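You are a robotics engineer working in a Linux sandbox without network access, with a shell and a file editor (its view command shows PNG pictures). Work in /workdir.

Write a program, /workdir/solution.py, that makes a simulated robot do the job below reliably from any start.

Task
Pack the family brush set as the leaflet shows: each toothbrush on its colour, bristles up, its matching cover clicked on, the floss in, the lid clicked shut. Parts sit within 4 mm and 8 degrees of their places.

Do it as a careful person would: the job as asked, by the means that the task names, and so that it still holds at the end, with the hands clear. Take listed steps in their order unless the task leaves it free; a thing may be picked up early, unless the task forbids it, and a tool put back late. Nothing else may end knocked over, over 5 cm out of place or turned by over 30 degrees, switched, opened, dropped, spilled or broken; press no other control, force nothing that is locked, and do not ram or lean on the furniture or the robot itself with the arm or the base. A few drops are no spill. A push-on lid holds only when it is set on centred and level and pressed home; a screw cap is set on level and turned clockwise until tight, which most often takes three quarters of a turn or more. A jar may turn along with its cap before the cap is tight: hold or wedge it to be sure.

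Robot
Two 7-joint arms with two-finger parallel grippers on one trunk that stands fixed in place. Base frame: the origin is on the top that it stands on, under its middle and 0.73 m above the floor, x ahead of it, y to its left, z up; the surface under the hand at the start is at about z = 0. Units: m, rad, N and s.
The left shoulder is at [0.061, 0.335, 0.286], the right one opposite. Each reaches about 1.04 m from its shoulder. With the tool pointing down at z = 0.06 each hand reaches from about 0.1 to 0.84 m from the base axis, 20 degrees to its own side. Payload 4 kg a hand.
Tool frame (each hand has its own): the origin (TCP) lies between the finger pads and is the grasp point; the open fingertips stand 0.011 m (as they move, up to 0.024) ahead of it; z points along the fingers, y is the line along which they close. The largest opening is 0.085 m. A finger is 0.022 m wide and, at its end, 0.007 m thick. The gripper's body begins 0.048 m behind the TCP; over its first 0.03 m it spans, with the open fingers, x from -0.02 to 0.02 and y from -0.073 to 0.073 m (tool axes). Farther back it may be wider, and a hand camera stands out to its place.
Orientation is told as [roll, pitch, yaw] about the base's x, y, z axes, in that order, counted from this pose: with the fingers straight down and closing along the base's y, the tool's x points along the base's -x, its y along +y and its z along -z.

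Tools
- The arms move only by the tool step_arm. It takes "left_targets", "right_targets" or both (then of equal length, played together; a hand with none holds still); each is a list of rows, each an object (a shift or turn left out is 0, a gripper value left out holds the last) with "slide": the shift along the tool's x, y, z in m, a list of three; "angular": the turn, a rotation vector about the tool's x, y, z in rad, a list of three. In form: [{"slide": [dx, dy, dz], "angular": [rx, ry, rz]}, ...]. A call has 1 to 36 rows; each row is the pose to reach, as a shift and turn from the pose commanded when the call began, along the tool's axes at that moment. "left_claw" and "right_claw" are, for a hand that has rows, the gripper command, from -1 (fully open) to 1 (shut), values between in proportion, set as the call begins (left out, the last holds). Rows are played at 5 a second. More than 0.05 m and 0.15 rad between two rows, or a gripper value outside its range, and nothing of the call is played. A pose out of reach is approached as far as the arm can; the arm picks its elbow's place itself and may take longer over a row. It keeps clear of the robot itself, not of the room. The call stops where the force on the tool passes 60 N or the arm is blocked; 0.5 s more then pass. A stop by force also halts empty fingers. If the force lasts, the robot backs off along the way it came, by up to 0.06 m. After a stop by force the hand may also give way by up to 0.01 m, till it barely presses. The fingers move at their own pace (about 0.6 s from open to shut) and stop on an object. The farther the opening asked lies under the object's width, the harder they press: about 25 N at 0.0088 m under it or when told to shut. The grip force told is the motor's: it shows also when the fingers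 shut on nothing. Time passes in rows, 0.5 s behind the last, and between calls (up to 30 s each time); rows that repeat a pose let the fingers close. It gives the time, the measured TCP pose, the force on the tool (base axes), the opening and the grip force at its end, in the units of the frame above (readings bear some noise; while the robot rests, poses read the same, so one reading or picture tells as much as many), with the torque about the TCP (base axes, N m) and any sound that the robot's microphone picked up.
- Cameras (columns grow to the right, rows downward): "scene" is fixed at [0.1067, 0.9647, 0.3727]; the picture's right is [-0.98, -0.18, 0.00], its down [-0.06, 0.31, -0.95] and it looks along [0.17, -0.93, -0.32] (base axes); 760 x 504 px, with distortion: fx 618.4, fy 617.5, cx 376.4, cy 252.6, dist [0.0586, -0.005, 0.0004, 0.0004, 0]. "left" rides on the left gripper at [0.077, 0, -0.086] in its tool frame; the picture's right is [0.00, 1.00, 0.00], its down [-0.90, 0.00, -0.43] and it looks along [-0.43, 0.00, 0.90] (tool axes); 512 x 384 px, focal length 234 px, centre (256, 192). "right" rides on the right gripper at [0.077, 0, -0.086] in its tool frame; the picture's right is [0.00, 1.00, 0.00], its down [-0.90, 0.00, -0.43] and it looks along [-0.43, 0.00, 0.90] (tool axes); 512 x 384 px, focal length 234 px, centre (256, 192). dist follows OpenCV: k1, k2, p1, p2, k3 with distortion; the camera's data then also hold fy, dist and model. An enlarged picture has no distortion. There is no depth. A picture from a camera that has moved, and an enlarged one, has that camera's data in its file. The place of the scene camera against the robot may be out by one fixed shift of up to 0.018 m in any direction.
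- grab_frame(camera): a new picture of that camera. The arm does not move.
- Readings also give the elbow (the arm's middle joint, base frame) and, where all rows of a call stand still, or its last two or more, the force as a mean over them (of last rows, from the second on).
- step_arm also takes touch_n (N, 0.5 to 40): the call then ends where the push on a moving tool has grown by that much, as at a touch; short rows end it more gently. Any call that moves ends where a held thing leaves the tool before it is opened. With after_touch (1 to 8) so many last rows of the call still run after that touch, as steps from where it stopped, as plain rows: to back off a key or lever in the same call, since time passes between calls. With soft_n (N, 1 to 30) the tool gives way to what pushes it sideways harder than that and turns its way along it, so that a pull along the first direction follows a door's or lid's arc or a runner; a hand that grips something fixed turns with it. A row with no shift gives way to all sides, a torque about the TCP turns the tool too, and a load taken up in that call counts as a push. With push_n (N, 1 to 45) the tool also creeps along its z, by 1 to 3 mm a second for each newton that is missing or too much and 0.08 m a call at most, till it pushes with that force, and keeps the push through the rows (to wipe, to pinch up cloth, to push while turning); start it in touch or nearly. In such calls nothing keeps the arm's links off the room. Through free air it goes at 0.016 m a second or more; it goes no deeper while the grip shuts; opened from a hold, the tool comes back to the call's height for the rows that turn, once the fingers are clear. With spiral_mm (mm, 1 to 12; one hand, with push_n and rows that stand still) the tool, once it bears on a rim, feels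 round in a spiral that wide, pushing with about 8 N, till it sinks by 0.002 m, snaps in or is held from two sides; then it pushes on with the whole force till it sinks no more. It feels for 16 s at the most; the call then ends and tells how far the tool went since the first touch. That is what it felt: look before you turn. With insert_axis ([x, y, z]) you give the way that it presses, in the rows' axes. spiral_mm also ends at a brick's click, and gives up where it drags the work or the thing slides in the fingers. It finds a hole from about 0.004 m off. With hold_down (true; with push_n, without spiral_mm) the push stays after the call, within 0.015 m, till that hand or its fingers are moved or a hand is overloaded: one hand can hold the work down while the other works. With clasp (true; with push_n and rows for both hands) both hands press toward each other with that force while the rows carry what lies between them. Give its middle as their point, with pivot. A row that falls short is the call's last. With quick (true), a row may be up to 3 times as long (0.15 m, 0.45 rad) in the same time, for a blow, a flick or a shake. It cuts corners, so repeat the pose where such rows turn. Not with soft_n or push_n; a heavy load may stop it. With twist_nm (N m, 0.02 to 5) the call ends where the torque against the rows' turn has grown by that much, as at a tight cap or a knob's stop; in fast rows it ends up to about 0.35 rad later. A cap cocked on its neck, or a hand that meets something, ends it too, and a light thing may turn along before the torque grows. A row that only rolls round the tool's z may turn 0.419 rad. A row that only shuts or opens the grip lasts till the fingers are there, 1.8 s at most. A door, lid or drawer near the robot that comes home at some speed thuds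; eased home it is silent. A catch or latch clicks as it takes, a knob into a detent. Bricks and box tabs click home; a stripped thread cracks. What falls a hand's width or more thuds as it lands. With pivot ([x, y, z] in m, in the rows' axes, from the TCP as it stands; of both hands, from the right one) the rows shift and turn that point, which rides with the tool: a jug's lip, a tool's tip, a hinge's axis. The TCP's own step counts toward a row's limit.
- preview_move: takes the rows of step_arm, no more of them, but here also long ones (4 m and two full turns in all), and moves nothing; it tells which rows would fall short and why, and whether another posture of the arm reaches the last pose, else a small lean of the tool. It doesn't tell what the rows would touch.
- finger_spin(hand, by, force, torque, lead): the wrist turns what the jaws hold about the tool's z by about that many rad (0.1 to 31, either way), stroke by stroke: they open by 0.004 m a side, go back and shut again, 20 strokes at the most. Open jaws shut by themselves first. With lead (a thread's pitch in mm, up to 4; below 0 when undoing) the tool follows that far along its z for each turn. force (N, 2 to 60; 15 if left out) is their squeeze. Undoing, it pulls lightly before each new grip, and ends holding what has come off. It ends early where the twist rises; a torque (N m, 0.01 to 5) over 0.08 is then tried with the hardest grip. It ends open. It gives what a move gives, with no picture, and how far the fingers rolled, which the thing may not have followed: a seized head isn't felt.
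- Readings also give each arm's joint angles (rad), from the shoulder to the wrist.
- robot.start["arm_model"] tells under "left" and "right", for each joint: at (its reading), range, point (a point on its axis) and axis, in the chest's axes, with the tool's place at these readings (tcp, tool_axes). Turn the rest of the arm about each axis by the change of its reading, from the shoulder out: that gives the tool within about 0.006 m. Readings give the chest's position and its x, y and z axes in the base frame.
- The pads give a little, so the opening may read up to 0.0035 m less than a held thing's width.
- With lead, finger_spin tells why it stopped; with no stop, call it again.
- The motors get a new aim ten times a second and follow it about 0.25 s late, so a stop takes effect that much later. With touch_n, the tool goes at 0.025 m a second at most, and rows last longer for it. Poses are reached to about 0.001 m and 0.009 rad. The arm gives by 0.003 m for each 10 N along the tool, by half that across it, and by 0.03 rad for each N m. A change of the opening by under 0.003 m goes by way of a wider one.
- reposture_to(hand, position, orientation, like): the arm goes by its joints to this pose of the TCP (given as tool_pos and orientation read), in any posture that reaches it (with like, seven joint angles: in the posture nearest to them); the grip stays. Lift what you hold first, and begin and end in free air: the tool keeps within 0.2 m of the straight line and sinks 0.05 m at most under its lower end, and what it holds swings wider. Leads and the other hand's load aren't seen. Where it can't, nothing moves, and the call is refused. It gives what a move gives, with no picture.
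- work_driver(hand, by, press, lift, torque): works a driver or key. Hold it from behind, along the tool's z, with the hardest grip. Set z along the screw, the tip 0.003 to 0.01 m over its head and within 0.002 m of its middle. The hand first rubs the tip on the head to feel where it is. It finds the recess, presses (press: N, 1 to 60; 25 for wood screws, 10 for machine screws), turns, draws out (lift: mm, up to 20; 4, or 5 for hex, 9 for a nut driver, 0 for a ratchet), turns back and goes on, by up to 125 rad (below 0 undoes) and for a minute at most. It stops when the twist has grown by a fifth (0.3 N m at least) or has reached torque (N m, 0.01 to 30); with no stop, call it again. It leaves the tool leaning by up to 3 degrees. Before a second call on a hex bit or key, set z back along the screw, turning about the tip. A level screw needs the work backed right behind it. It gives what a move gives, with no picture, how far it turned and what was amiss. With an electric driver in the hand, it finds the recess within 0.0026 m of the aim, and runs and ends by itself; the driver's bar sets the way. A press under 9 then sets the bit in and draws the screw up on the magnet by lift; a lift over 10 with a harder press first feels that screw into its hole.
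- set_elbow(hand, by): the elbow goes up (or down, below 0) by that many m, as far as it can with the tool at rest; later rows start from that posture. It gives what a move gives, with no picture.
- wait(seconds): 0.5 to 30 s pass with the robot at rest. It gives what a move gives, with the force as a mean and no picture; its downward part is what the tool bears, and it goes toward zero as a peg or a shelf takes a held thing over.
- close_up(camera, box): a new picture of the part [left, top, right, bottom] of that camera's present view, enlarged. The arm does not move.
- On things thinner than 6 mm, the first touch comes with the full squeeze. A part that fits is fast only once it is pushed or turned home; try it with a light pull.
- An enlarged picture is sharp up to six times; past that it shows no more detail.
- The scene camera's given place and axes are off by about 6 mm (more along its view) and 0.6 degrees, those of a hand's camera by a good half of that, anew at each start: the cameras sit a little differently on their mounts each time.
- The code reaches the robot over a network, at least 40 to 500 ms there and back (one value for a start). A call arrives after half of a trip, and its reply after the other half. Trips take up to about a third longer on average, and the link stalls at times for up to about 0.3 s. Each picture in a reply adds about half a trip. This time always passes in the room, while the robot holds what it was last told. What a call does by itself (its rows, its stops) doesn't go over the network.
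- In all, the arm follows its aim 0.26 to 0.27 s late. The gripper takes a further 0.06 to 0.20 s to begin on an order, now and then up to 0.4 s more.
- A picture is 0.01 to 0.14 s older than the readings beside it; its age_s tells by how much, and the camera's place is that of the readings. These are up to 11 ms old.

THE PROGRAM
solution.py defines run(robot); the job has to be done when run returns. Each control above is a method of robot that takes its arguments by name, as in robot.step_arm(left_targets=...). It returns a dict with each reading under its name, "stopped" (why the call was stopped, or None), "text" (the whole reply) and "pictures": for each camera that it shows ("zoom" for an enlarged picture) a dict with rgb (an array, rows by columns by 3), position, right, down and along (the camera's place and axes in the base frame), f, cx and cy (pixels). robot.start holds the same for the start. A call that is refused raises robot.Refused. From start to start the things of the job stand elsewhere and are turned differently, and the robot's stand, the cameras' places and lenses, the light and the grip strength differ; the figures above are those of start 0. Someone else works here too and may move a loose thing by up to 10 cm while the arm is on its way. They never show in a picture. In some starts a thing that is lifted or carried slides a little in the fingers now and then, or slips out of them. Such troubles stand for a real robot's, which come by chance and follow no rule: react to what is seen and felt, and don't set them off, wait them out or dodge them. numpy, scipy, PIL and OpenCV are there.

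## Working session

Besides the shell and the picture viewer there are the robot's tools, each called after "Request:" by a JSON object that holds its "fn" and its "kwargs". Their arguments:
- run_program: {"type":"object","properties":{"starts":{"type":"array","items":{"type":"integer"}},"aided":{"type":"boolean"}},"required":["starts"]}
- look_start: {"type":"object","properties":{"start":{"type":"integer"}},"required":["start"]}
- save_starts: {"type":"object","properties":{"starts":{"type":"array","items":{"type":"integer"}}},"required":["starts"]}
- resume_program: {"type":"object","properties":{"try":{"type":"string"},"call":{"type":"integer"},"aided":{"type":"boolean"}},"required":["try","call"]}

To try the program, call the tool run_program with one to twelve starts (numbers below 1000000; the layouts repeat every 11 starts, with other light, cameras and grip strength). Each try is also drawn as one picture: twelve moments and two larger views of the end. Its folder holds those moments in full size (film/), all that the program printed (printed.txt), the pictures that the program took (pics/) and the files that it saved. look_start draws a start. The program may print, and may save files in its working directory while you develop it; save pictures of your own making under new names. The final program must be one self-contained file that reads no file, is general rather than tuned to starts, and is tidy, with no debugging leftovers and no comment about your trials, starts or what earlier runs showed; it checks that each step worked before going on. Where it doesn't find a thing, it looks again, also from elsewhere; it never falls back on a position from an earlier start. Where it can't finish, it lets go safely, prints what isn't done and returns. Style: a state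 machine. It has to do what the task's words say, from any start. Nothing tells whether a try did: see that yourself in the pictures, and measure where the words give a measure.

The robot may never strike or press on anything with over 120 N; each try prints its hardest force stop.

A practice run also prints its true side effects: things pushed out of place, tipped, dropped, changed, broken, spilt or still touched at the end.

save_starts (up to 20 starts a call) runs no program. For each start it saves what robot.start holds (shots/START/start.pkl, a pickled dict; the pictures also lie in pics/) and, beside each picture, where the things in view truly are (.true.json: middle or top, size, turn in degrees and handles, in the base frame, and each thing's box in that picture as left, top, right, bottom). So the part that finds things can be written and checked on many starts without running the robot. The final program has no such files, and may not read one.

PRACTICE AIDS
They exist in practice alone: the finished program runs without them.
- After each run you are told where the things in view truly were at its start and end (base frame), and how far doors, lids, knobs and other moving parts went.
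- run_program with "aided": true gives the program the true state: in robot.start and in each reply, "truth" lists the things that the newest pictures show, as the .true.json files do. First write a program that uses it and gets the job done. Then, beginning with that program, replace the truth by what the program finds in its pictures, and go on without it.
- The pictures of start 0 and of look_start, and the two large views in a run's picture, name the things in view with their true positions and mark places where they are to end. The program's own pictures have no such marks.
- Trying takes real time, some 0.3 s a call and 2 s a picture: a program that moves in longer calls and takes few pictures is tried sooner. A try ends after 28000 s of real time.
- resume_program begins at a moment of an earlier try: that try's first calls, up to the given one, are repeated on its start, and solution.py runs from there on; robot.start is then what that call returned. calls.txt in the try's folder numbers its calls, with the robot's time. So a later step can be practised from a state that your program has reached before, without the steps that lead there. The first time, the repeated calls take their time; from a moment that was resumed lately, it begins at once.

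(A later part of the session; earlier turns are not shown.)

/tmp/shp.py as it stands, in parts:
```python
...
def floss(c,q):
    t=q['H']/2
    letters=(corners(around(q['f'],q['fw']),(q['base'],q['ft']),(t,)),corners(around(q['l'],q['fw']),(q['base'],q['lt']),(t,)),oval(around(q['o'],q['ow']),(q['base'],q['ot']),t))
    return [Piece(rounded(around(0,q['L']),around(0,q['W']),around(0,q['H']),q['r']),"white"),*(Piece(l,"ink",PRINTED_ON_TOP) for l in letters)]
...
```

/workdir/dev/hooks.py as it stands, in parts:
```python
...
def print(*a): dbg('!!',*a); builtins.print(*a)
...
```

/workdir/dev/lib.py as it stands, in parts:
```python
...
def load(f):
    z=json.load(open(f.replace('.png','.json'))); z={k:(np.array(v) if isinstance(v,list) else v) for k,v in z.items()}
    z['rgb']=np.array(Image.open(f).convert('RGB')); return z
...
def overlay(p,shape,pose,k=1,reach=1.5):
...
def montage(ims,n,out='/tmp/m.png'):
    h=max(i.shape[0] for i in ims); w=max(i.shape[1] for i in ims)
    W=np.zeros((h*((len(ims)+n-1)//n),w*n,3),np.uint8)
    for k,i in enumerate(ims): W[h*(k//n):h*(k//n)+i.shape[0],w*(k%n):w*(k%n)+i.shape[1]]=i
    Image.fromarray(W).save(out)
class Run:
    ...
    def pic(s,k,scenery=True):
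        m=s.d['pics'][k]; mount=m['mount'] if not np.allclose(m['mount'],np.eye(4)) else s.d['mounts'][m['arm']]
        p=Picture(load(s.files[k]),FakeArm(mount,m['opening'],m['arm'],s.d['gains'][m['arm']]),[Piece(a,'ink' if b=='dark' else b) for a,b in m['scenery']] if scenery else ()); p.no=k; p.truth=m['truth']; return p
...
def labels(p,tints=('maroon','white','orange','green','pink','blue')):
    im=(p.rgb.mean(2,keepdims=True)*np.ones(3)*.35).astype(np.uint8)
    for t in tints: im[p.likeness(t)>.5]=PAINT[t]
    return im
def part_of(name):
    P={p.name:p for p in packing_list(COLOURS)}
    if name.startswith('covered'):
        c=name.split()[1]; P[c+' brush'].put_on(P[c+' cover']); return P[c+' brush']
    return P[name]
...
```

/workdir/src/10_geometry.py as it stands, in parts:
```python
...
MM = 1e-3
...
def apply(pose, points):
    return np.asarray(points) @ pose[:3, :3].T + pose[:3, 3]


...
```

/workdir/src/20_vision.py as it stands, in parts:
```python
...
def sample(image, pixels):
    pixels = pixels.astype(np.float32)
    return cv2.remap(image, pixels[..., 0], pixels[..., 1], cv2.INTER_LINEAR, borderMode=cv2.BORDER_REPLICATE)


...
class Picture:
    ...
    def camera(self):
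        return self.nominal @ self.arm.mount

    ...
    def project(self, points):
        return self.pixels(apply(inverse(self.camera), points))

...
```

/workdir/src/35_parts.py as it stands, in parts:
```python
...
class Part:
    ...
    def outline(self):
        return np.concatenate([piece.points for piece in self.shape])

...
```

```bash
cd /workdir; sed -n 237,254p runs/038_start1213/debug.txt | cut -c1-200; echo; sed -n 187,202p runs/038_start1216/debug.txt | cut -c1-200; grep -n "floss" runs/038_start1216/debug.txt | tail -14 | cut -c1-200; cat src/20_vision.py
```

```text
SEAT blue cover call 564 t 667
   look_at_brush blue brush pics [103] [-0.2  0.   0. ] rot [-0.  0.  0.] share 0.95/154 
   in hand: chosen [0.  0.3 0. ] rot [ 0. -0.  0.] ['1.00', '1.00', '1.00', '1.00'] slid [ 0.   0.4 -0.2] rot [-0.1 -0.   0. ] pic 104 est [ 312.1 -107.4   57. ] yaw 90.2 tilt 0.4 
      step feel [ 336.2 -106.9   53.8]
      step 572 [ 336.8 -107.1   54.2] F [0.8 1.1 0.7] w 36.0  
      step 573 [ 336.8 -107.3   54.1] F [0.3 0.3 2.7] w 36.0  
      step 574 [ 336.9 -107.    54. ] F [-0.4 -0.7  4.6] w 36.0  
      step 575 [ 337.2 -107.3   53.9] F [0.  0.6 6.2] w 36.0  
      step 576 [ 337.1 -107.5   53.7] F [ 1.  -0.2  8.3] w 36.0  
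      step 577 [ 336.8 -107.4   52.6] F [-0.8  0.2  9.5] w 36.0  snap
      step 578 [ 336.5 -107.2   52.7] F [ 1.3 -0.4  4.6] w 36.0  
      step 579 [ 336.6 -106.8   53. ] F [-0.9 -1.9  1.8] w 36.0  
      step steer [ 335.8 -107.1   53. ]
      step 580 [ 336.2 -106.2   51.5] F [ 0.6 -0.1  0.3] w 40.3  
VERIFY blue cover call 581 t 687
   verify covered blue brush pics [105, 106, 107] seat[2.7 0.1 0.2] rot [0.  0.  0.5] share 0.97/605 
SEARCH covered blue brush call 592 t 695
   examine covered blue brush pics [108, 109, 110] seat[2.4 0.  0.4] rot [0.  0.  0.5] share 0.94/433 

SEAT pink cover call 619 t 723
   look_at_brush pink brush pics [135] [-0.   0.3  0. ] rot [-0.   0.   0.1] share 0.85/157 
   in hand: chosen [ 0.  -0.1 -0.1] rot [0. 0. 0.] ['1.00', '1.00', '1.00', '1.00'] slid [ 0.   0.1 -0.6] rot [-0.5  0.   0. ] pic 136 est [ 277.6 -106.5   59.5] yaw 89.8 tilt 0.2 
      step feel [ 303.9 -108.3   55.5]
      step 628 [ 303.8 -110.3   56. ] F [ 0.6 -1.1  1.8] w 36.0  
      step 629 [ 303.7 -110.3   55.8] F [0.1 0.  4.2] w 36.0  
      step 630 [ 303.7 -110.3   55.8] F [0.4 0.6 4.9] w 36.0  
      step 631 [ 303.9 -110.4   55.5] F [-0.7  2.   8.6] w 36.0  
      step 632 [ 304.2 -110.1   54.6] F [0.5 0.2 7.3] w 36.0  snap
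      step 633 [ 303.9 -110.1   54.7] F [0.9 0.4 4.9] w 36.0  
      step 634 [ 303.4 -110.2   54.8] F [ 2.  -1.5  2.6] w 36.0  
      step steer [ 305.7 -107.8   54.8]
      step 635 [ 304.5 -107.7   54.9] F [-0.5 -0.1  1.8] w 36.0  
      step 636 [ 305.6 -106.9   53.8] F [-0.1  0.6  0.2] w 39.9  
VERIFY pink cover call 637 t 749
   verify covered pink brush pics [137, 138, 139] seat[ 2.2  0.9 -0.3] rot [ 0.   0.  -0.3] share 0.97/607 
31:   examine floss pics [74, 75, 76] seat[ 1.1 -2.4 -2.6] rot [  -0.1 -179.4    1.2] share 0.93/128 
33:   examine floss pics [81, 82, 83] [ 316.9 -143.6    8.7] yaw -39.6 tilt 99.4 share 0.22/88 
44:   examine floss pics [84, 85, 86] [ 88.9 287.7 -11.6] yaw -140.9 tilt 169.1 share 0.00/15 
45:   examine floss pics [87, 88, 89] [258.3 243.9   6.1] yaw 176.8 tilt 100.1 share 0.46/155 
46:   examine floss pics [90, 91, 92] [ 262.5 -109.     6.3] yaw 178.6 tilt 126.5 share 0.38/151 
47:!! Could not find a part and measure how it lies (floss): it is nowhere to be seen
48:RECOVER floss call 361 t 432
260:SEARCH floss call 754 t 882
261:   examine floss pics [158, 159, 160] [415.1 274.   19. ] yaw 132.6 tilt 0.0 share 0.72/630 
263:PICK floss call 766 t 891
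264:   pick floss pics [161] [-0.  0. -0.] rot [-0.  0.  0.] share 0.65/197  bias [-0.7 -1.1 -0.2]
269:SEAT floss call 774 t 905
278:VERIFY floss call 788 t 926
279:   verify floss pics [163, 164, 165] seat[ 0.4  0.3 -0. ] rot [ 0.  -0.  -0.1] share 0.83/278 
# ------------------------------------------------------------------------------------------------------ vision

# For each tint: its range of hues in degrees, its least saturation in shade and in light, and its least brightness.
HUES = {"orange": ((8, 33), (0.8, 0.5), 25), "green": ((68, 175), (0.42, 0.42), 12), "pink": ((305, 364), (0.33, 0.33), 35),
        "blue": ((205, 255), (0.35, 0.35), 20), "maroon": ((-18, 27), (0.22, 0.22), 30)}
TINTS = (*HUES, "white", "ink")
TINT_NUMBER = {None: 0} | {tint: number + 1 for number, tint in enumerate(TINTS)}
# Whether a tint may be lost against a backdrop; under the clear lid, orange and pink look much like maroon.
ALIKE = np.array([[tint == backdrop or tint == "maroon" and backdrop in ("orange", "pink") for backdrop in TINT_NUMBER]
                  for tint in TINT_NUMBER])

CREAM = np.array([195.0, 185.0, 162.0])
FREE = np.array([0.02, 0.02, 0.01, 0.6, 0.6, 0.6])
NEARLY_LEVEL = np.array([0.02, 0.02, 0.01, 0.002, 0.05, 0.6])
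LEVEL = np.array([0.02, 0.02, 0.01, 1e-4, 1e-4, 0.6])
SLIDING = np.array([0.02, 0.02, 1e-4, 1e-4, 1e-4, 0.3])
HELD = np.array([0.0004, 0.0004, 0.0003, 0.002, 0.004, 0.004])
SLID = np.array([0.0015, 0.0004, 0.005, 0.002, 0.1, 0.004])
MOUNT_ERROR = np.array([0.004, 0.004, 0.004, 0.006, 0.006, 0.006])
WIDE_SEARCH, NARROW_SEARCH = (8, 6, 4, 3, 2), (3, 2, 1.5, 1.5)


def sample(image, pixels):
    pixels = pixels.astype(np.float32)
    return cv2.remap(image, pixels[..., 0], pixels[..., 1], cv2.INTER_LINEAR, borderMode=cv2.BORDER_REPLICATE)


def fill(image, polygon, value):
    cv2.fillConvexPoly(image, np.round(np.clip(polygon, -2e4, 2e4) * 16).astype(np.int32), value, shift=4)


def hull(pixels):
    return cv2.convexHull(pixels.astype(np.float32), returnPoints=False)[:, 0]


def finger_pieces(opening):
    inner, tip = opening / 2 / MM - 0.3, fingertip(opening) / MM + 0.7
    finger = [corners((-12, 12), (inner, inner + 8.5), (tip - 39, tip)),
              corners((-12, 12), (inner + 4, inner + 15), (tip - 39, tip - 8)),
              np.r_[corners((-19, 19), (inner, inner + 30), (tip - 50, tip - 36)), corners((-20, 20), (12, 62), (-62,))],
              corners((-22, 36), (0, 45), (-75, -62))]
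    return [points * (1, side, 1) for points in finger for side in (-1, 1)]


class Picture:
    """A hand camera's picture, with what is known to hide things in it or to lie behind them."""

    def __init__(self, shot, arm, scenery=()):
        self.arm, self.raw = arm, shot["rgb"]
        axes = Rotation.from_matrix(np.c_[shot["right"], shot["down"], shot["along"]])
        self.nominal = placed(turn(axes.as_rotvec()), shot["position"])
        self.focal, self.centre = shot["f"], np.array([shot["cx"], shot["cy"]]) - 0.5
        self.tool, self.opening = self.nominal @ inverse(CAMERA_ON_TOOL), arm.opening
        self.allow_for(scenery)

    def allow_for(self, scenery):
        """Balances the colours, and notes for each pixel the height and tint of the known thing that shows there."""
        self.rgb = (self.raw * self.arm.gains).astype(np.float32)
        self.likeness = functools.lru_cache(maxsize=None)(self.rate)
        self.tops, self.backdrop = (np.zeros(self.rgb.shape[:2], kind) for kind in (np.float32, np.uint8))
        for piece in sorted(scenery, key=lambda piece: piece.points[:, 2].max()):
            self.draw(piece.points, piece.points[:, 2].max(), piece.tint)
        for points in finger_pieces(self.opening):
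            self.draw(apply(self.tool, points), 1.0, None)
        self.tops[[0, 1, -2, -1]] = self.tops[:, [0, 1, -2, -1]] = 1.0

    @property
    def camera(self):
        return self.nominal @ self.arm.mount

    def pixels(self, points):
        """Where points, given in the camera's frame, show."""
        return self.centre + self.focal * points[..., :2] / np.maximum(points[..., 2:], 0.005)

    def project(self, points):
        return self.pixels(apply(inverse(self.camera), points))

    def ground(self, pixels, height):
        camera = self.camera
        rays = np.c_[(pixels - self.centre) / self.focal, np.ones(len(pixels))] @ camera[:3, :3].T
        return camera[:3, 3] + rays * (height - camera[2, 3]) / np.minimum(rays[:, 2:], -0.05)

    def draw(self, points, top, tint):
        pixels = self.project(points)
        polygon = pixels[hull(pixels)]
        fill(self.tops, polygon, float(top))
        fill(self.backdrop, polygon, TINT_NUMBER[tint])

    def rate(self, tint):
        """How much each pixel looks like the tint, from 0 to 1. White and ink are judged against their surroundings."""
        smooth = cv2.GaussianBlur(self.rgb, (0, 0), 0.6)
        hue, saturation, brightness = cv2.split(cv2.cvtColor(smooth, cv2.COLOR_RGB2HSV))

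        def contrast(image, operation, size):
            size = int(size * self.focal / self.camera[2, 3]) | 1
            return (image + 25) / (cv2.morphologyEx(image, operation, np.ones((size, size), np.uint8)) + 25)

        if tint == "white":
            greenness = smooth @ (-0.5, 1, -0.5) / (brightness + 10)
            margins = [(contrast(smooth.min(2), cv2.MORPH_OPEN, 0.04) - 1.4) / 0.3, (0.065 - greenness) / 0.06,
                       (np.interp(brightness, (80, 190), (0.33, 0.22)) - saturation) / 0.2]
        elif tint == "ink":
            margins = [(0.75 - contrast(smooth, cv2.MORPH_CLOSE, 0.006).min(2)) / 0.3]
        else:
            (low, high), least, dimmest = HUES[tint]
            margins = [((high - low) / 2 - np.abs((hue - (low + high) / 2 + 180) % 360 - 180)) / 12,
                       (saturation - np.interp(brightness, (40, 200), least)) / 0.2, (brightness - dimmest) / 20]
        return np.clip(0.5 + np.min(margins, 0), 0, 1).astype(np.float32)

    def news(self, tint):
        """The likeness to the tint, wherever no known thing accounts for it."""
        known = cv2.dilate(ALIKE[TINT_NUMBER[tint], self.backdrop].astype(np.uint8), np.ones((5, 5), np.uint8))
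        return self.likeness(tint) * ((self.tops < 1) & (known == 0))

    def filling(self, tint, points):
        """How much the picture looks like the tint at those of the points that nothing is known to hide."""
        pixels = self.project(points[None])
        return sample(self.likeness(tint), pixels)[sample(self.tops, pixels) < points[:, 2] + 0.003]

    def stencil(self, points, middle, cell):
        """Weights on a level grid about the middle: positive in the points' silhouette, negative in a band around it."""
        polygon = (self.ground(self.project(middle + points), middle[2]) - middle)[:, :2] / cell
        band = int(np.ceil(0.004 / cell))
        half = int(np.abs(polygon).max()) + band + 2
        inside = np.zeros((2 * half + 1,) * 2, np.float32)
        fill(inside, polygon[hull(polygon)] + half, 1.0)
        outside = cv2.dilate(inside, np.ones((2 * band + 1,) * 2, np.uint8)) - inside
        return inside / inside.sum() - outside / outside.sum()

    def outline(self, shape, pose, spacing):
        """Points on the shape's visible outlines, with their outward directions in the picture and their tints."""
        view = inverse(self.camera) @ pose
        facing = view[:3, 2] @ unit(view[:3, 3]) < -0.2
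        pieces = sorted((piece for piece in shape if facing or piece.layer != PRINTED_ON_TOP),
                        key=lambda piece: (piece.layer, -np.linalg.norm(apply(view, piece.points.mean(0)))))
        drawn, found = np.full(self.tops.shape, len(pieces), np.uint8), []
        tints = np.array([TINT_NUMBER[piece.tint] for piece in pieces] + [0])
        for number, piece in enumerate(pieces):
            pixels = self.pixels(apply(view, piece.points))
            ring = hull(pixels)
            fill(drawn, pixels[ring], number)
            if piece.tint:
                following = np.roll(ring, -1)
                sides = pixels[following] - pixels[ring]
                lengths = np.linalg.norm(sides, axis=1)
                along = np.arange(spacing / 2, lengths.sum(), spacing)
                side = np.searchsorted(np.cumsum(lengths), along)
                share = ((np.cumsum(lengths)[side] - along) / lengths[side])[:, None]
                found.append(np.c_[share * piece.points[ring[side]] + (1 - share) * piece.points[following[side]],
                                   unit(sides[side])[:, ::-1] * (1, -1), np.full(len(side), number)])
        points, normals, numbers = np.split(np.concatenate(found), (3, 5), axis=1)
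        numbers, pixels = numbers[:, 0].astype(int), self.pixels(apply(view, points))
        inner, outer = (tuple(np.clip(np.round(pixels + step * normals).astype(int)[:, ::-1], 0,
                                      np.subtract(drawn.shape, 1)).T) for step in (-1.0, 2.0))
        tint, height = tints[numbers], apply(pose, points)[:, 2] + 0.003
        keep = ((drawn[inner] == numbers) & (tints[drawn[outer]] != tint)
                & ((drawn[outer] < numbers) | (drawn[outer] == len(pieces)) & ~ALIKE[tint, self.backdrop[outer]])
                & (np.maximum(self.tops[inner], self.tops[outer]) < height))
        return points[keep], normals[keep], tint[keep]


def matches(pictures, tint, box, lean, middle, reach, rises=(0.0,)):
    """Poses about the middle in which the leaning box covers the tint and has none around it, the best score first."""
    length = np.ptp(box[:, 0])
    cell = max(length / 60, reach / 160, 0.0012)
    steps = np.arange(-reach, reach, cell)
    plane = np.stack(np.broadcast_arrays(steps, steps[:, None], 0.0), -1)
    news, poses, scores = [picture.news(tint) for picture in pictures], [], []
    for centre in (middle + rise * Z for rise in rises):
        maps = [sample(image, picture.project(centre + plane)) for image, picture in zip(news, pictures)]
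        for yaw in np.arange(0, np.pi, min(0.012 / length, 0.26)):
            attitude = turn(yaw * Z) @ turn(lean)
            poses.append(placed(attitude, centre) @ shift(*-box.mean(0)))
            stencils = [picture.stencil(apply(attitude, box - box.mean(0)), centre, cell) for picture in pictures]
            scores.append(np.mean([cv2.filter2D(image, -1, stencil, borderType=cv2.BORDER_CONSTANT)
                                   for image, stencil in zip(maps, stencils)], 0))
    best, choice = np.max(scores, 0), np.argmax(scores, 0)
    peaks = np.argwhere((best == cv2.dilate(best, np.ones((int(0.04 / cell) | 1,) * 2, np.uint8))) & (best > 0.15))
    return sorted(((best[peak], shift(*plane[peak]) @ poses[choice[peak]]) for peak in map(tuple, peaks)),
                  key=lambda match: -match[0])


class Edges:
    """The outline of a shape, paired with the nearest edges of the same tint in one picture."""

    def __init__(self, picture, shape, pose, reach):
        self.picture = picture
        self.pixel = max(apply(inverse(picture.camera), pose[:3, 3])[2], 0.05) / picture.focal
        points, normals, tints = picture.outline(shape, pose, max(1.2 * MM / self.pixel, 3))
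        pixels = picture.project(apply(pose, points))
        steps = np.arange(-np.ceil(reach / self.pixel) - 1, np.ceil(reach / self.pixel) + 2)
        offsets = np.full(len(points), np.inf)
        for tint, number in TINT_NUMBER.items():
            if (chosen := tints == number).any():
                lines = pixels[chosen, None] + steps[:, None] * normals[chosen, None]
                profile = sample(picture.likeness(tint), lines)
                before, after = profile[:, :-1], profile[:, 1:]
                leaves = (before > 0.5) & (after <= 0.5) & (sample(picture.tops, lines)[:, 1:] < 0.5)
                places = np.where(leaves, steps[:-1] + (before - 0.5) / np.maximum(before - after, 1e-6), np.inf)
                offsets[chosen] = places[np.arange(len(places)), np.abs(places).argmin(1)]
        found = np.isfinite(offsets)
        self.sought, self.points, self.normals = len(points), points[found], normals[found]
        self.pixels = self.sharpened(pixels[found] + offsets[found, None] * self.normals)

    def sharpened(self, pixels):
        """Moves each edge to where the colour is halfway between its two sides."""
        if not len(pixels):
            return pixels
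        profile = sample(self.picture.rgb, pixels[:, None] + np.arange(-2.5, 3)[:, None] * self.normals[:, None])
        contrast = profile[:, 0] - profile[:, -1]
        inside = np.einsum("nsc,nc->ns", profile - profile[:, -1:], contrast) / ((contrast ** 2).sum(1)[:, None] + 1)
        return pixels + np.clip(np.clip(inside, 0, 1).sum(1) - 3, -1.5, 1.5)[:, None] * self.normals

    def misses(self, pose, mount=None):
        camera = self.picture.camera if mount is None else self.picture.nominal @ mount
        pixels = self.picture.pixels(apply(inverse(camera) @ pose, self.points))
        return ((pixels - self.pixels) * self.normals).sum(1) * self.pixel


def solve(misses, step, spread, noise):
    """Robust least squares; the step is expected to be zero within its spread."""
    for _ in range(2):
        miss = misses(step)
        slopes = np.stack([(misses(step + 1e-5 * axis) - miss) / 1e-5 for axis in np.eye(len(step))], 1)
        change = np.zeros(len(step))
        for _ in range(3):
            weighted = slopes.T / (noise ** 2 + 4 * (miss + slopes @ change) ** 2)
            change = -np.linalg.solve(weighted @ slopes + np.diag(spread ** -2), weighted @ miss + step / spread ** 2)
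        step = step + change
    return step


@dataclass
class Fit:
    """A pose, and how many of the outline points that were sought for it lie on an edge."""
    pose: np.ndarray
    hits: int
    sought: int

    @property
    def share(self):
        return self.hits / max(self.sought, 20)

    @property
    def merit(self):
        return self.hits - (self.sought - self.hits)


def fit(pictures, shape, guess, spread=FREE, reaches=WIDE_SEARCH + NARROW_SEARCH, axes=None):
    """Moves the shape from the guess until its outlines lie on the pictures' edges.

    The spread tells how far it is likely to be off along and about its own axes, or those of another pose.
    """
    axes = guess if axes is None else axes
    offset, step, edges = inverse(axes) @ guess, np.zeros(6), []
    for reach in reaches:
        edges = [Edges(picture, shape, nudged(axes, step) @ offset, reach * MM) for picture in pictures]
        step = solve(lambda step: np.concatenate([each.misses(nudged(axes, step) @ offset) for each in edges]),
                     step, spread, reach * MM / 2)
    pose = nudged(axes, step) @ offset
    return Fit(pose, sum(int((np.abs(each.misses(pose)) < max(0.7 * MM, 1.5 * each.pixel)).sum()) for each in edges),
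               sum(each.sought for each in edges))


def best_fit(pictures, shape, guesses, spread=FREE, variations=()):
    """The best fit from the guesses or their variations; exactly level, unless the pictures speak against that."""
    def best(poses, reaches):
        return sorted((fit(pictures, shape, pose, spread, reaches) for pose in poses), key=lambda each: -each.merit)

    rough = best([*guesses, *(pose @ flip for pose in guesses for flip in variations[:3])], WIDE_SEARCH)
    found = best([each.pose for each in rough[:3]], NARROW_SEARCH)[0]
    for _ in range(4 if variations else 0):
        rival = best([found.pose @ variation for variation in variations], (4, *NARROW_SEARCH))[0]
        if rival.merit < found.merit + 0.03 * found.sought:
            break
        found = rival
    if tilt(found.pose) < 0.25:
        level = fit(pictures, shape, levelled(found.pose), LEVEL, NARROW_SEARCH)
        if level.share > found.share - 0.05:
            return level
    return found


def calibrate(pictures, shape, case):
    """The camera's true place on its mount and the case's pose, from pictures of the case; also the share of hits."""
    alone = np.array([0.01, 0.01, 0.005, 0.02, 0.02, 0.1])
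    edges = [Edges(picture, shape, fit([picture], shape, case, alone, (14, 10) + WIDE_SEARCH + NARROW_SEARCH).pose, MM)
             for picture in pictures]

    def misses(step):
        return np.concatenate([each.misses(nudged(case, step[:6]), nudged(np.eye(4), step[6:])) for each in edges])

    step = np.zeros(12)
    for noise in (20, 8, 4):
        step = solve(misses, step, np.r_[0.02, 0.02, 0.001, 1e-4, 1e-4, 0.2, MOUNT_ERROR], noise * MM)
    share = (np.abs(misses(step)) < MM).sum() / max(sum(each.sought for each in edges), 1)
    return nudged(np.eye(4), step[6:]), nudged(case, step[:6]), share


def white_balance(pictures, case):
    """The gains that give the cream between the lanes' patches its true colour."""
    spots = apply(case, [[(lane * MM + x, y, FLOOR * MM) for x in (-0.005, 0.005) for y in (-0.048, -0.042)]
                         for lane in LANES])
    seen = np.concatenate([sample(picture.raw, picture.project(spots)).reshape(-1, 3) for picture in pictures])
    return CREAM / np.maximum(np.median(seen, 0), 40)


def find_case(picture):
    """How well the case's pattern of patches matches in a wide picture, its pose there and the lanes' colours."""
    cell, half = 0.003, 42
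    xs, ys = np.arange(-0.05, 0.75, cell), np.arange(-0.75, 0.75, cell)
    pixels = picture.project(np.stack(np.broadcast_arrays(xs, ys[:, None], FLOOR * MM), -1))
    coloured = sample(np.max([picture.likeness(colour) for colour in COLOURS], 0) * (picture.tops < 1), pixels)
    patches = [piece.points for piece in case_shape(COLOURS) if piece.tint]
    best = (-1, None)
    for yaw in np.radians(np.arange(0, 360, 5)):
        pattern = np.zeros((2 * half + 1,) * 2, np.float32)
        for patch in patches:
            polygon = apply(turn(yaw * Z), patch)[:, :2] / cell + half
            fill(pattern, polygon[hull(polygon)], 1.0)
        match = cv2.matchTemplate(coloured, pattern - 0.3, cv2.TM_CCORR) / (0.7 * pattern.sum())
        _, score, _, (column, row) = cv2.minMaxLoc(match)
        if score > best[0]:
            best = score, shift(xs[column + half], ys[row + half]) @ turn(yaw * Z)
    spots = picture.project(apply(best[1], [[(lane * MM, y * MM, FLOOR * MM) for y in range(0, 45, 4)] for lane in LANES]))
    votes = np.array([sample(picture.likeness(colour), spots).mean(1) for colour in COLOURS])
    return *best, [COLOURS[number] for number in linear_sum_assignment(-votes.T)[1]]


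def find_leaflet(pictures, case):
    """Heights over the relief's cells: behind the board, a steep ramp starts wherever the table is hidden."""
    cell = 4
    xs, ys = (origin + np.arange(0, size, cell) * MM for origin, size in zip(Relief.ORIGIN, Relief.SIZE))
    points = np.stack(np.broadcast_arrays(xs[:, None], ys, 0.0), -1)
    beyond = apply(inverse(case), points)[..., 0] - BOARD[:, 0].max()
    hidden = np.zeros(beyond.shape, bool)
    for picture in pictures:
        pixels = picture.project(points)
        red, green, _ = cv2.split(sample(picture.rgb, pixels) + 8)
        warmth, seen = np.log(red / green), (sample(picture.tops, pixels) < 0.5) & (beyond > 0.008)
        if (near := seen & (beyond < 0.03)).any():
            warm = cv2.medianBlur((seen & (warmth > np.median(warmth[near]) + 0.15)).astype(np.uint8), 3)
            hidden |= cv2.morphologyEx(warm, cv2.MORPH_OPEN, np.ones((5, 21), np.uint8)) > 0
    ramp = np.minimum(np.cumsum(np.maximum.accumulate(hidden, 0), 0) * cell * MM * LEAFLET_SLOPE, LEAFLET_HEIGHT)
    return cv2.resize(ramp.astype(np.float32), Relief.SIZE[::-1])
```

```bash
cd /workdir; cat dev/lib.py; cat py; ls runs/038_start1216/pics/*.png | sort -t/ -k4 -n | sed -n '44,50p'
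```

```text
import glob,json,pickle,time,sys
from PIL import Image
for _f in sorted(glob.glob('/workdir/src/[1-4]*.py')): exec(compile(open(_f).read(),_f,'exec'))
np.set_printoptions(linewidth=200,suppress=True,precision=2)
class FakeArm:
    def __init__(s,mount=None,opening=.085,name='x',gains=np.ones(3)): s.gains=gains; s.mount=np.eye(4) if mount is None else mount; s.opening=opening; s.name=name
def load(f):
    z=json.load(open(f.replace('.png','.json'))); z={k:(np.array(v) if isinstance(v,list) else v) for k,v in z.items()}
    z['rgb']=np.array(Image.open(f).convert('RGB')); return z
def mnt(m): return nudged(np.eye(4),np.array(m)*1e-3)
def pp(P): return f"{P[:3,3]*1e3} yaw {np.degrees(heading(P)):.1f} tilt {np.degrees(tilt(P)):.1f}"
def overlay(p,shape,pose,k=1,reach=1.5):
    im=cv2.resize(np.clip(p.rgb,0,255).astype(np.uint8),None,fx=k,fy=k,interpolation=cv2.INTER_CUBIC)
    m=cv2.resize((p.tops>=1).astype(np.uint8),None,fx=k,fy=k,interpolation=0)
    cv2.drawContours(im,cv2.findContours(m,cv2.RETR_LIST,1)[0],-1,(255,255,0),1)
    if shape is None: return im
    e=Edges(p,shape,pose,reach*MM); pts,n,t=p.outline(shape,pose,max(1.2*MM/e.pixel,3))
    f=lambda q: tuple(np.round((q+.5)*k-.5).astype(int).tolist())
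    for q in p.project(apply(pose,pts)): cv2.circle(im,f(q),1,(255,0,0),-1)
    for q,r in zip(p.project(apply(pose,e.points)),e.misses(pose)): cv2.circle(im,f(q),1,(0,255,255) if abs(r)<.7*MM else (255,255,0),-1)
    return im
def montage(ims,n,out='/tmp/m.png'):
    h=max(i.shape[0] for i in ims); w=max(i.shape[1] for i in ims)
    W=np.zeros((h*((len(ims)+n-1)//n),w*n,3),np.uint8)
    for k,i in enumerate(ims): W[h*(k//n):h*(k//n)+i.shape[0],w*(k%n):w*(k%n)+i.shape[1]]=i
    Image.fromarray(W).save(out)
class Run:
    def __init__(s,n,st=''):
        s.dir=glob.glob(f'/workdir/runs/{n:03d}_start{st if st!="" else "*"}')[0]; s.d=pickle.load(open(s.dir+'/log.pkl','rb'))
        s.files=[f for f in sorted(glob.glob(s.dir+'/pics/*.png'),key=lambda f:int(f.split('/')[-1].split('_')[0])) if '/000_' not in f]
        s.log=s.d['log']
    def pic(s,k,scenery=True):
        m=s.d['pics'][k]; mount=m['mount'] if not np.allclose(m['mount'],np.eye(4)) else s.d['mounts'][m['arm']]
        p=Picture(load(s.files[k]),FakeArm(mount,m['opening'],m['arm'],s.d['gains'][m['arm']]),[Piece(a,'ink' if b=='dark' else b) for a,b in m['scenery']] if scenery else ()); p.no=k; p.truth=m['truth']; return p
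PARTS={p.name:p for p in packing_list(COLOURS)}
PAINT=dict(orange=(255,128,0),green=(0,255,0),pink=(255,0,200),blue=(0,80,255),white=(255,255,255),maroon=(130,0,0),dark=(0,60,60),ink=(0,255,255))
def labels(p,tints=('maroon','white','orange','green','pink','blue')):
    im=(p.rgb.mean(2,keepdims=True)*np.ones(3)*.35).astype(np.uint8)
    for t in tints: im[p.likeness(t)>.5]=PAINT[t]
    return im
def part_of(name):
    P={p.name:p for p in packing_list(COLOURS)}
    if name.startswith('covered'):
        c=name.split()[1]; P[c+' brush'].put_on(P[c+' cover']); return P[c+' brush']
    return P[name]
def true_of(pics,name):
    name=name.replace('covered ',''); key={'floss':'floss dispenser','lid':'brush case lid'}.get(name,name.replace('brush','toothbrush').replace('cover','head cover'))
    for p in pics:
        for t in p.truth or []:
            if t['name']==key: return t
#!/bin/bash
PYTHONPATH=/workdir/dev:/workdir:$PYTHONPATH exec python3 "$@"
runs/038_start1216/pics/184_zoom.png
runs/038_start1216/pics/187_zoom.png
runs/038_start1216/pics/191_zoom.png
runs/038_start1216/pics/196_zoom.png
runs/038_start1216/pics/199_zoom.png
runs/038_start1216/pics/203_zoom.png
runs/038_start1216/pics/206_zoom.png
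```

```bash
cd /workdir; cat > /tmp/a.py <<'EOF'
from lib import *
r=Run(38,1216); l=next(l for l in r.log if l['pics']==[42,43,44]); ims=[]
P=part_of('floss')
for k in l['pics']:
    p=r.pic(k); ims.append(overlay(p,P.shape,l['pose']))
for k in l['pics']:
    p=r.pic(k); ims.append(labels(p,('white','ink')))
montage(ims,3); print(r.d['gains'])
import collections
# floss shares over all runs
for n in range(30,39):
    for d in sorted(glob.glob(f'/workdir/runs/{n:03d}_start*/log.pkl')):
        L=pickle.load(open(d,'rb'))['log']
        s=[(l['what'][0],round(l['share'],2)) for l in L if l['name']=='floss' and l['what'] in('examine','pick','verify')]
        if s and min(x[1] for x in s)<.8: print(d.split('/')[3],s[:8])
EOF
./py /tmp/a.py
```

```text
{'left': array([1.03, 0.99, 1.03]), 'right': array([0.99, 0.91, 0.92])}
030_start26 [('e', 0.9), ('p', 0.96), ('e', 0.68), ('e', 0.87), ('p', 0.75), ('v', 0.94)]
030_start35 [('e', 0.96), ('p', 0.84), ('e', 0.57), ('e', 0.88), ('p', 0.95), ('v', 0.9), ('v', 0.89), ('v', 0.89)]
030_start36 [('e', 0.9), ('p', 0.78), ('e', 0.59), ('e', 0.97), ('p', 0.89), ('v', 0.92), ('v', 0.91), ('v', 0.91)]
030_start37 [('e', 0.91), ('p', 0.48), ('e', 0.9), ('p', 0.74), ('e', 0.53), ('e', 0.41), ('e', 0.87), ('p', 0.97)]
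030_start38 [('e', 0.95), ('p', 0.97), ('e', 0.87), ('e', 0.73), ('e', 0.96), ('p', 0.97), ('v', 0.84), ('v', 0.95)]
030_start40 [('e', 0.92), ('p', 0.97), ('e', 0.33), ('e', 0.96), ('p', 0.86), ('v', 0.85)]
031_start9 [('e', 0.94), ('p', 0.97), ('v', 0.78)]
032_start0 [('e', 0.88), ('p', 0.79), ('v', 0.95)]
032_start3 [('e', 0.91), ('p', 0.75), ('v', 0.9)]
032_start4 [('e', 0.91), ('p', 0.96), ('e', 0.91), ('p', 0.77), ('v', 0.94)]
032_start6 [('e', 0.88), ('p', 0.0), ('e', 0.5), ('e', 0.89), ('p', 0.74), ('v', 0.83)]
033_start102 [('e', 0.91), ('p', 0.7), ('v', 0.91)]
033_start105 [('e', 0.88), ('p', 0.75), ('v', 0.94)]
033_start106 [('e', 0.71), ('p', 0.67), ('v', 0.88)]
033_start109 [('e', 0.88), ('p', 0.79), ('e', 0.87), ('p', 0.93), ('v', 0.92)]
033_start110 [('e', 0.85), ('p', 0.76), ('v', 0.94)]
035_start54 [('e', 0.85), ('p', 0.85), ('e', 0.84), ('p', 0.76), ('v', 0.88), ('e', 0.92)]
035_start58 [('e', 0.91), ('p', 0.86), ('v', 0.76), ('e', 0.94)]
035_start84 [('e', 0.92), ('p', 0.97), ('e', 0.28), ('e', 0.93), ('p', 0.96), ('v', 0.85)]
037_start201 [('e', 0.91), ('p', 0.65), ('v', 0.96)]
037_start202 [('e', 0.9), ('p', 0.44), ('e', 0.89), ('p', 0.96), ('v', 0.83)]
037_start204 [('e', 0.91), ('p', 0.74), ('v', 0.79), ('e', 0.83)]
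038_start1216 [('e', 0.66), ('e', 0.41), ('e', 0.2), ('e', 0.52), ('e', 0.5), ('e', 0.34), ('e', 0.59), ('e', 1.0)]
```

View /tmp/m.png

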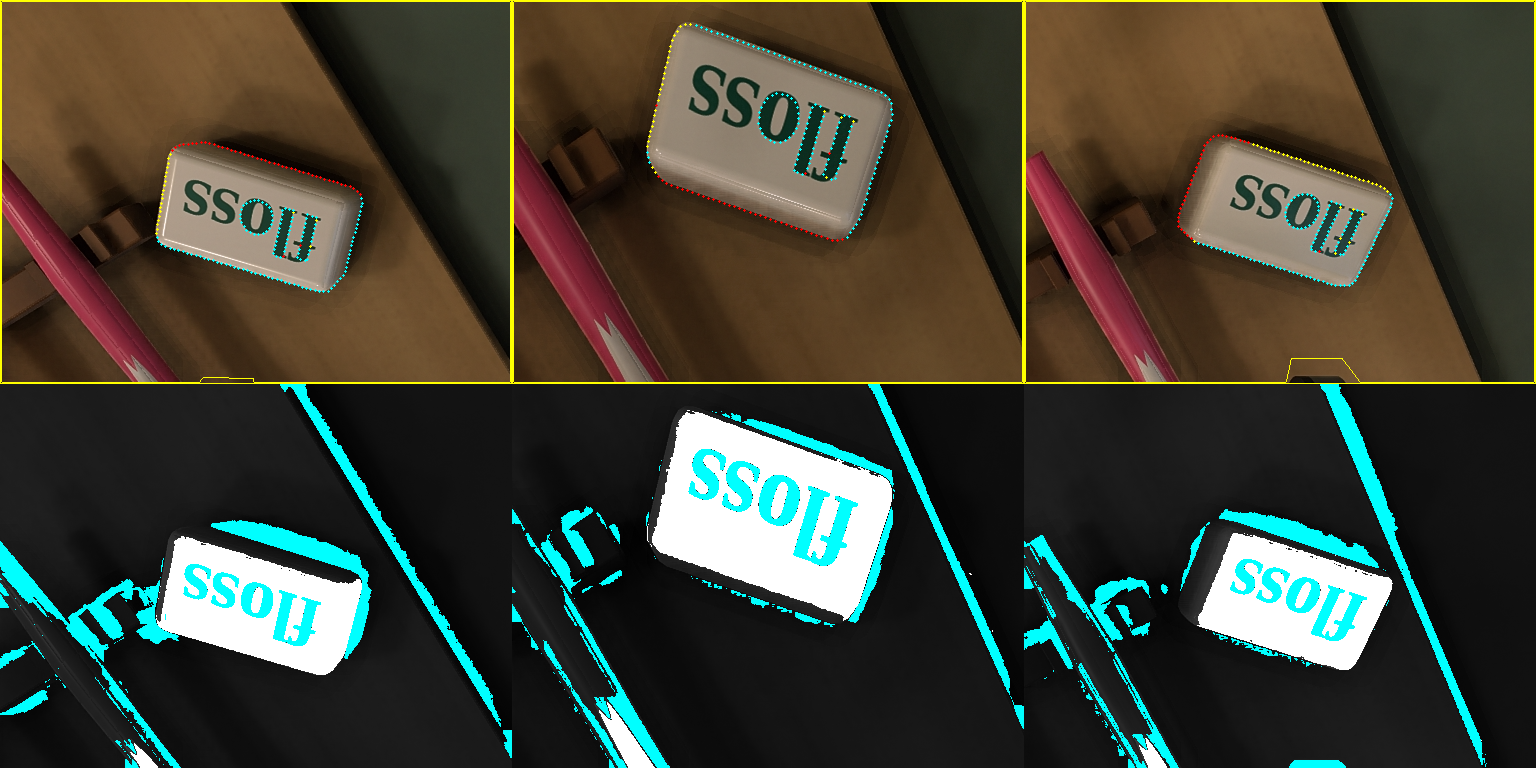

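```bash
cd /workdir; cat > /tmp/b.py <<'EOF'
from lib import *
from multiprocessing import Pool
P=part_of('floss')
def one(d):
    n=int(d.split('/')[3][:3]); st=d.split('/')[3].split('start')[1]
    r=Run(n,st); out=[]
    for l in r.log:
        if l['name']=='floss' and l['what']=='examine' and l['share']>.64 and l['pose'][2,3]>0.005:
            if not all(r.pic(k).outline(P.shape,l['pose'],5)[0].shape[0]>30 for k in l['pics']): continue
            ins=[];outs=[]
            for k in l['pics']:
                p=r.pic(k); pix=.2/p.focal
                pts,nor,t=p.outline(P.shape[:1],l['pose'],5); q=p.project(apply(l['pose'],pts))
                sm=cv2.GaussianBlur(p.rgb,(0,0),.6); hsv=cv2.cvtColor(sm,cv2.COLOR_RGB2HSV)
                size=int(.04*p.focal/p.camera[2,3])|1
                con=(sm.min(2)+25)/(cv2.morphologyEx(sm.min(2),cv2.MORPH_OPEN,np.ones((size,size),np.uint8))+25)
                F=np.dstack([hsv[...,1:],con])
                ins.append(sample(F,(q-.7*MM/pix*nor)[None])[0]); outs.append(sample(F,(q+1.2*MM/pix*nor)[None])[0])
            out.append((d.split('/')[3],l['share'],np.concatenate(ins),np.concatenate(outs),l['pose'][2,3]))
            break
    return out
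ds=sorted(glob.glob('/workdir/runs/03[2-8]_start*/log.pkl'))
with Pool(8) as p: R=sum(p.map(one,ds),[])
pickle.dump(R,open('/tmp/floss.pkl','wb'))
for name,s,i,o,z in sorted(R,key=lambda r:r[1])[:30]:
    print(name,round(s,2),round(z*1e3),'in sat',np.percentile(i[:,0],[25,50,75,90]),'br',np.percentile(i[:,1],[10,50,90]).round(),'con',np.percentile(i[:,2],[10,25,50]),'| out sat',np.percentile(o[:,0],[10,50]),'br',np.percentile(o[:,1],[50,90]).round(),'con',np.percentile(o[:,2],[50,90]))
EOF
nproc; time ./py /tmp/b.py
```

```text
2
038_start1216 0.66 19 in sat [0.22 0.28 0.36 0.44] br [ 74. 113. 176.] con [1.89 2.23 3.  ] | out sat [0.56 0.62] br [48. 80.] con [1.1  1.25]
033_start106 0.71 18 in sat [0.18 0.24 0.32 0.4 ] br [ 64. 114. 173.] con [1.7  2.2  2.57] | out sat [0.31 0.56] br [61. 96.] con [1.08 1.28]
035_start54 0.85 19 in sat [0.07 0.18 0.27 0.29] br [ 87. 154. 212.] con [1.61 2.22 2.51] | out sat [0.12 0.15] br [ 66. 100.] con [1.13 2.04]
033_start110 0.85 19 in sat [0.09 0.16 0.28 0.36] br [ 75. 131. 177.] con [1.63 1.91 2.37] | out sat [0.18 0.43] br [60. 98.] con [1.05 1.28]
038_start1220 0.87 19 in sat [0.02 0.04 0.09 0.17] br [ 83. 172. 254.] con [1.51 2.23 2.48] | out sat [0.06 0.17] br [ 78. 118.] con [1.03 1.66]
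038_start1221 0.87 19 in sat [0.11 0.17 0.27 0.34] br [ 89. 147. 195.] con [1.7  2.09 2.54] | out sat [0.16 0.46] br [ 74. 106.] con [1.08 1.32]
037_start208 0.88 19 in sat [0.05 0.09 0.16 0.19] br [ 87. 150. 206.] con [1.48 2.02 2.39] | out sat [0.06 0.18] br [ 69. 105.] con [1.08 1.91]
033_start109 0.88 19 in sat [0.04 0.1  0.16 0.18] br [ 78. 136. 201.] con [1.53 1.96 2.43] | out sat [0.06 0.18] br [69. 98.] con [1.12 2.11]
032_start0 0.88 19 in sat [0.15 0.2  0.28 0.35] br [ 84. 136. 191.] con [1.69 2.27 2.76] | out sat [0.19 0.5 ] br [63. 96.] con [1.1  1.38]
032_start6 0.88 19 in sat [0.05 0.15 0.26 0.37] br [ 78. 133. 188.] con [1.7  2.11 2.62] | out sat [0.41 0.46] br [62. 90.] con [1.05 1.28]
033_start105 0.88 19 in sat [0.12 0.19 0.28 0.4 ] br [ 71. 120. 171.] con [1.87 2.15 2.74] | out sat [0.48 0.53] br [52. 79.] con [1.08 1.24]
038_start1214 0.89 19 in sat [0.04 0.11 0.28 0.4 ] br [ 75. 135. 184.] con [1.63 2.03 2.39] | out sat [0.38 0.45] br [ 74. 102.] con [1.04 1.25]
032_start7 0.89 18 in sat [0.03 0.11 0.23 0.29] br [ 73. 149. 190.] con [1.36 1.98 2.43] | out sat [0.18 0.42] br [ 70. 112.] con [1.06 1.27]
037_start202 0.9 19 in sat [0.04 0.11 0.26 0.39] br [ 60. 118. 162.] con [1.73 2.06 2.55] | out sat [0.38 0.46] br [54. 74.] con [1.06 1.22]
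038_start1213 0.9 14 in sat [0.06 0.11 0.18 0.22] br [ 92. 146. 197.] con [1.58 2.2  2.48] | out sat [0.15 0.2 ] br [58. 77.] con [1.03 1.11]
036_start59 0.9 19 in sat [0.03 0.09 0.19 0.36] br [ 99. 155. 201.] con [1.72 2.21 2.94] | out sat [0.42 0.47] br [ 81. 110.] con [1.14 1.67]
032_start4 0.91 19 in sat [0.03 0.06 0.13 0.31] br [107. 165. 198.] con [1.78 2.13 3.01] | out sat [0.41 0.46] br [ 85. 116.] con [1.15 1.65]
038_start1217 0.91 19 in sat [0.04 0.11 0.21 0.29] br [ 95. 153. 216.] con [1.82 2.38 2.77] | out sat [0.19 0.45] br [ 77. 127.] con [1.09 1.42]
035_start59 0.91 19 in sat [0.02 0.08 0.18 0.36] br [100. 156. 200.] con [1.7  2.28 2.92] | out sat [0.42 0.47] br [ 80. 110.] con [1.13 1.63]
035_start62 0.91 19 in sat [0.08 0.13 0.24 0.32] br [ 77. 124. 191.] con [1.74 2.02 2.52] | out sat [0.23 0.49] br [ 72. 110.] con [1.1  1.41]
032_start3 0.91 14 in sat [0.06 0.12 0.16 0.21] br [104. 156. 204.] con [1.67 2.04 2.28] | out sat [0.13 0.18] br [62. 84.] con [1.01 1.07]
037_start201 0.91 14 in sat [0.05 0.11 0.15 0.18] br [ 95. 149. 208.] con [1.78 2.12 2.39] | out sat [0.15 0.19] br [61. 83.] con [1.01 1.09]
037_start204 0.91 19 in sat [0.1  0.16 0.21 0.32] br [ 79. 141. 191.] con [1.87 2.23 2.68] | out sat [0.45 0.49] br [ 70. 103.] con [1.05 1.29]
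035_start58 0.91 14 in sat [0.05 0.09 0.13 0.16] br [ 74. 150. 196.] con [1.71 2.13 2.55] | out sat [0.14 0.18] br [60. 77.] con [1.01 1.1 ]
033_start102 0.91 14 in sat [0.05 0.08 0.11 0.17] br [ 95. 164. 216.] con [1.58 2.08 2.32] | out sat [0.12 0.16] br [66. 94.] con [1.01 1.08]
033_start103 0.92 19 in sat [0.03 0.09 0.16 0.29] br [ 90. 146. 196.] con [1.71 2.2  2.78] | out sat [0.43 0.47] br [ 72. 100.] con [1.08 1.37]
035_start84 0.92 19 in sat [0.08 0.12 0.2  0.28] br [ 69. 135. 178.] con [1.55 1.87 2.5 ] | out sat [0.16 0.45] br [ 68. 104.] con [1.06 1.3 ]
037_start205 0.92 19 in sat [0.02 0.08 0.19 0.27] br [ 77. 138. 198.] con [1.68 2.04 2.56] | out sat [0.17 0.43] br [ 73. 113.] con [1.07 1.3 ]
035_start55 0.93 19 in sat [0.04 0.07 0.21 0.3 ] br [ 62. 126. 201.] con [1.53 1.84 2.3 ] | out sat [0.2  0.39] br [ 62. 108.] con [1.05 1.3 ]
037_start203 0.93 16 in sat [0.04 0.06 0.12 0.2 ] br [ 84. 162. 212.] con [1.79 2.28 2.78] | out sat [0.17 0.2 ] br [59. 92.] con [1.06 1.41]
real	0m4.687s
user	0m8.493s
sys	0m0.406s
```

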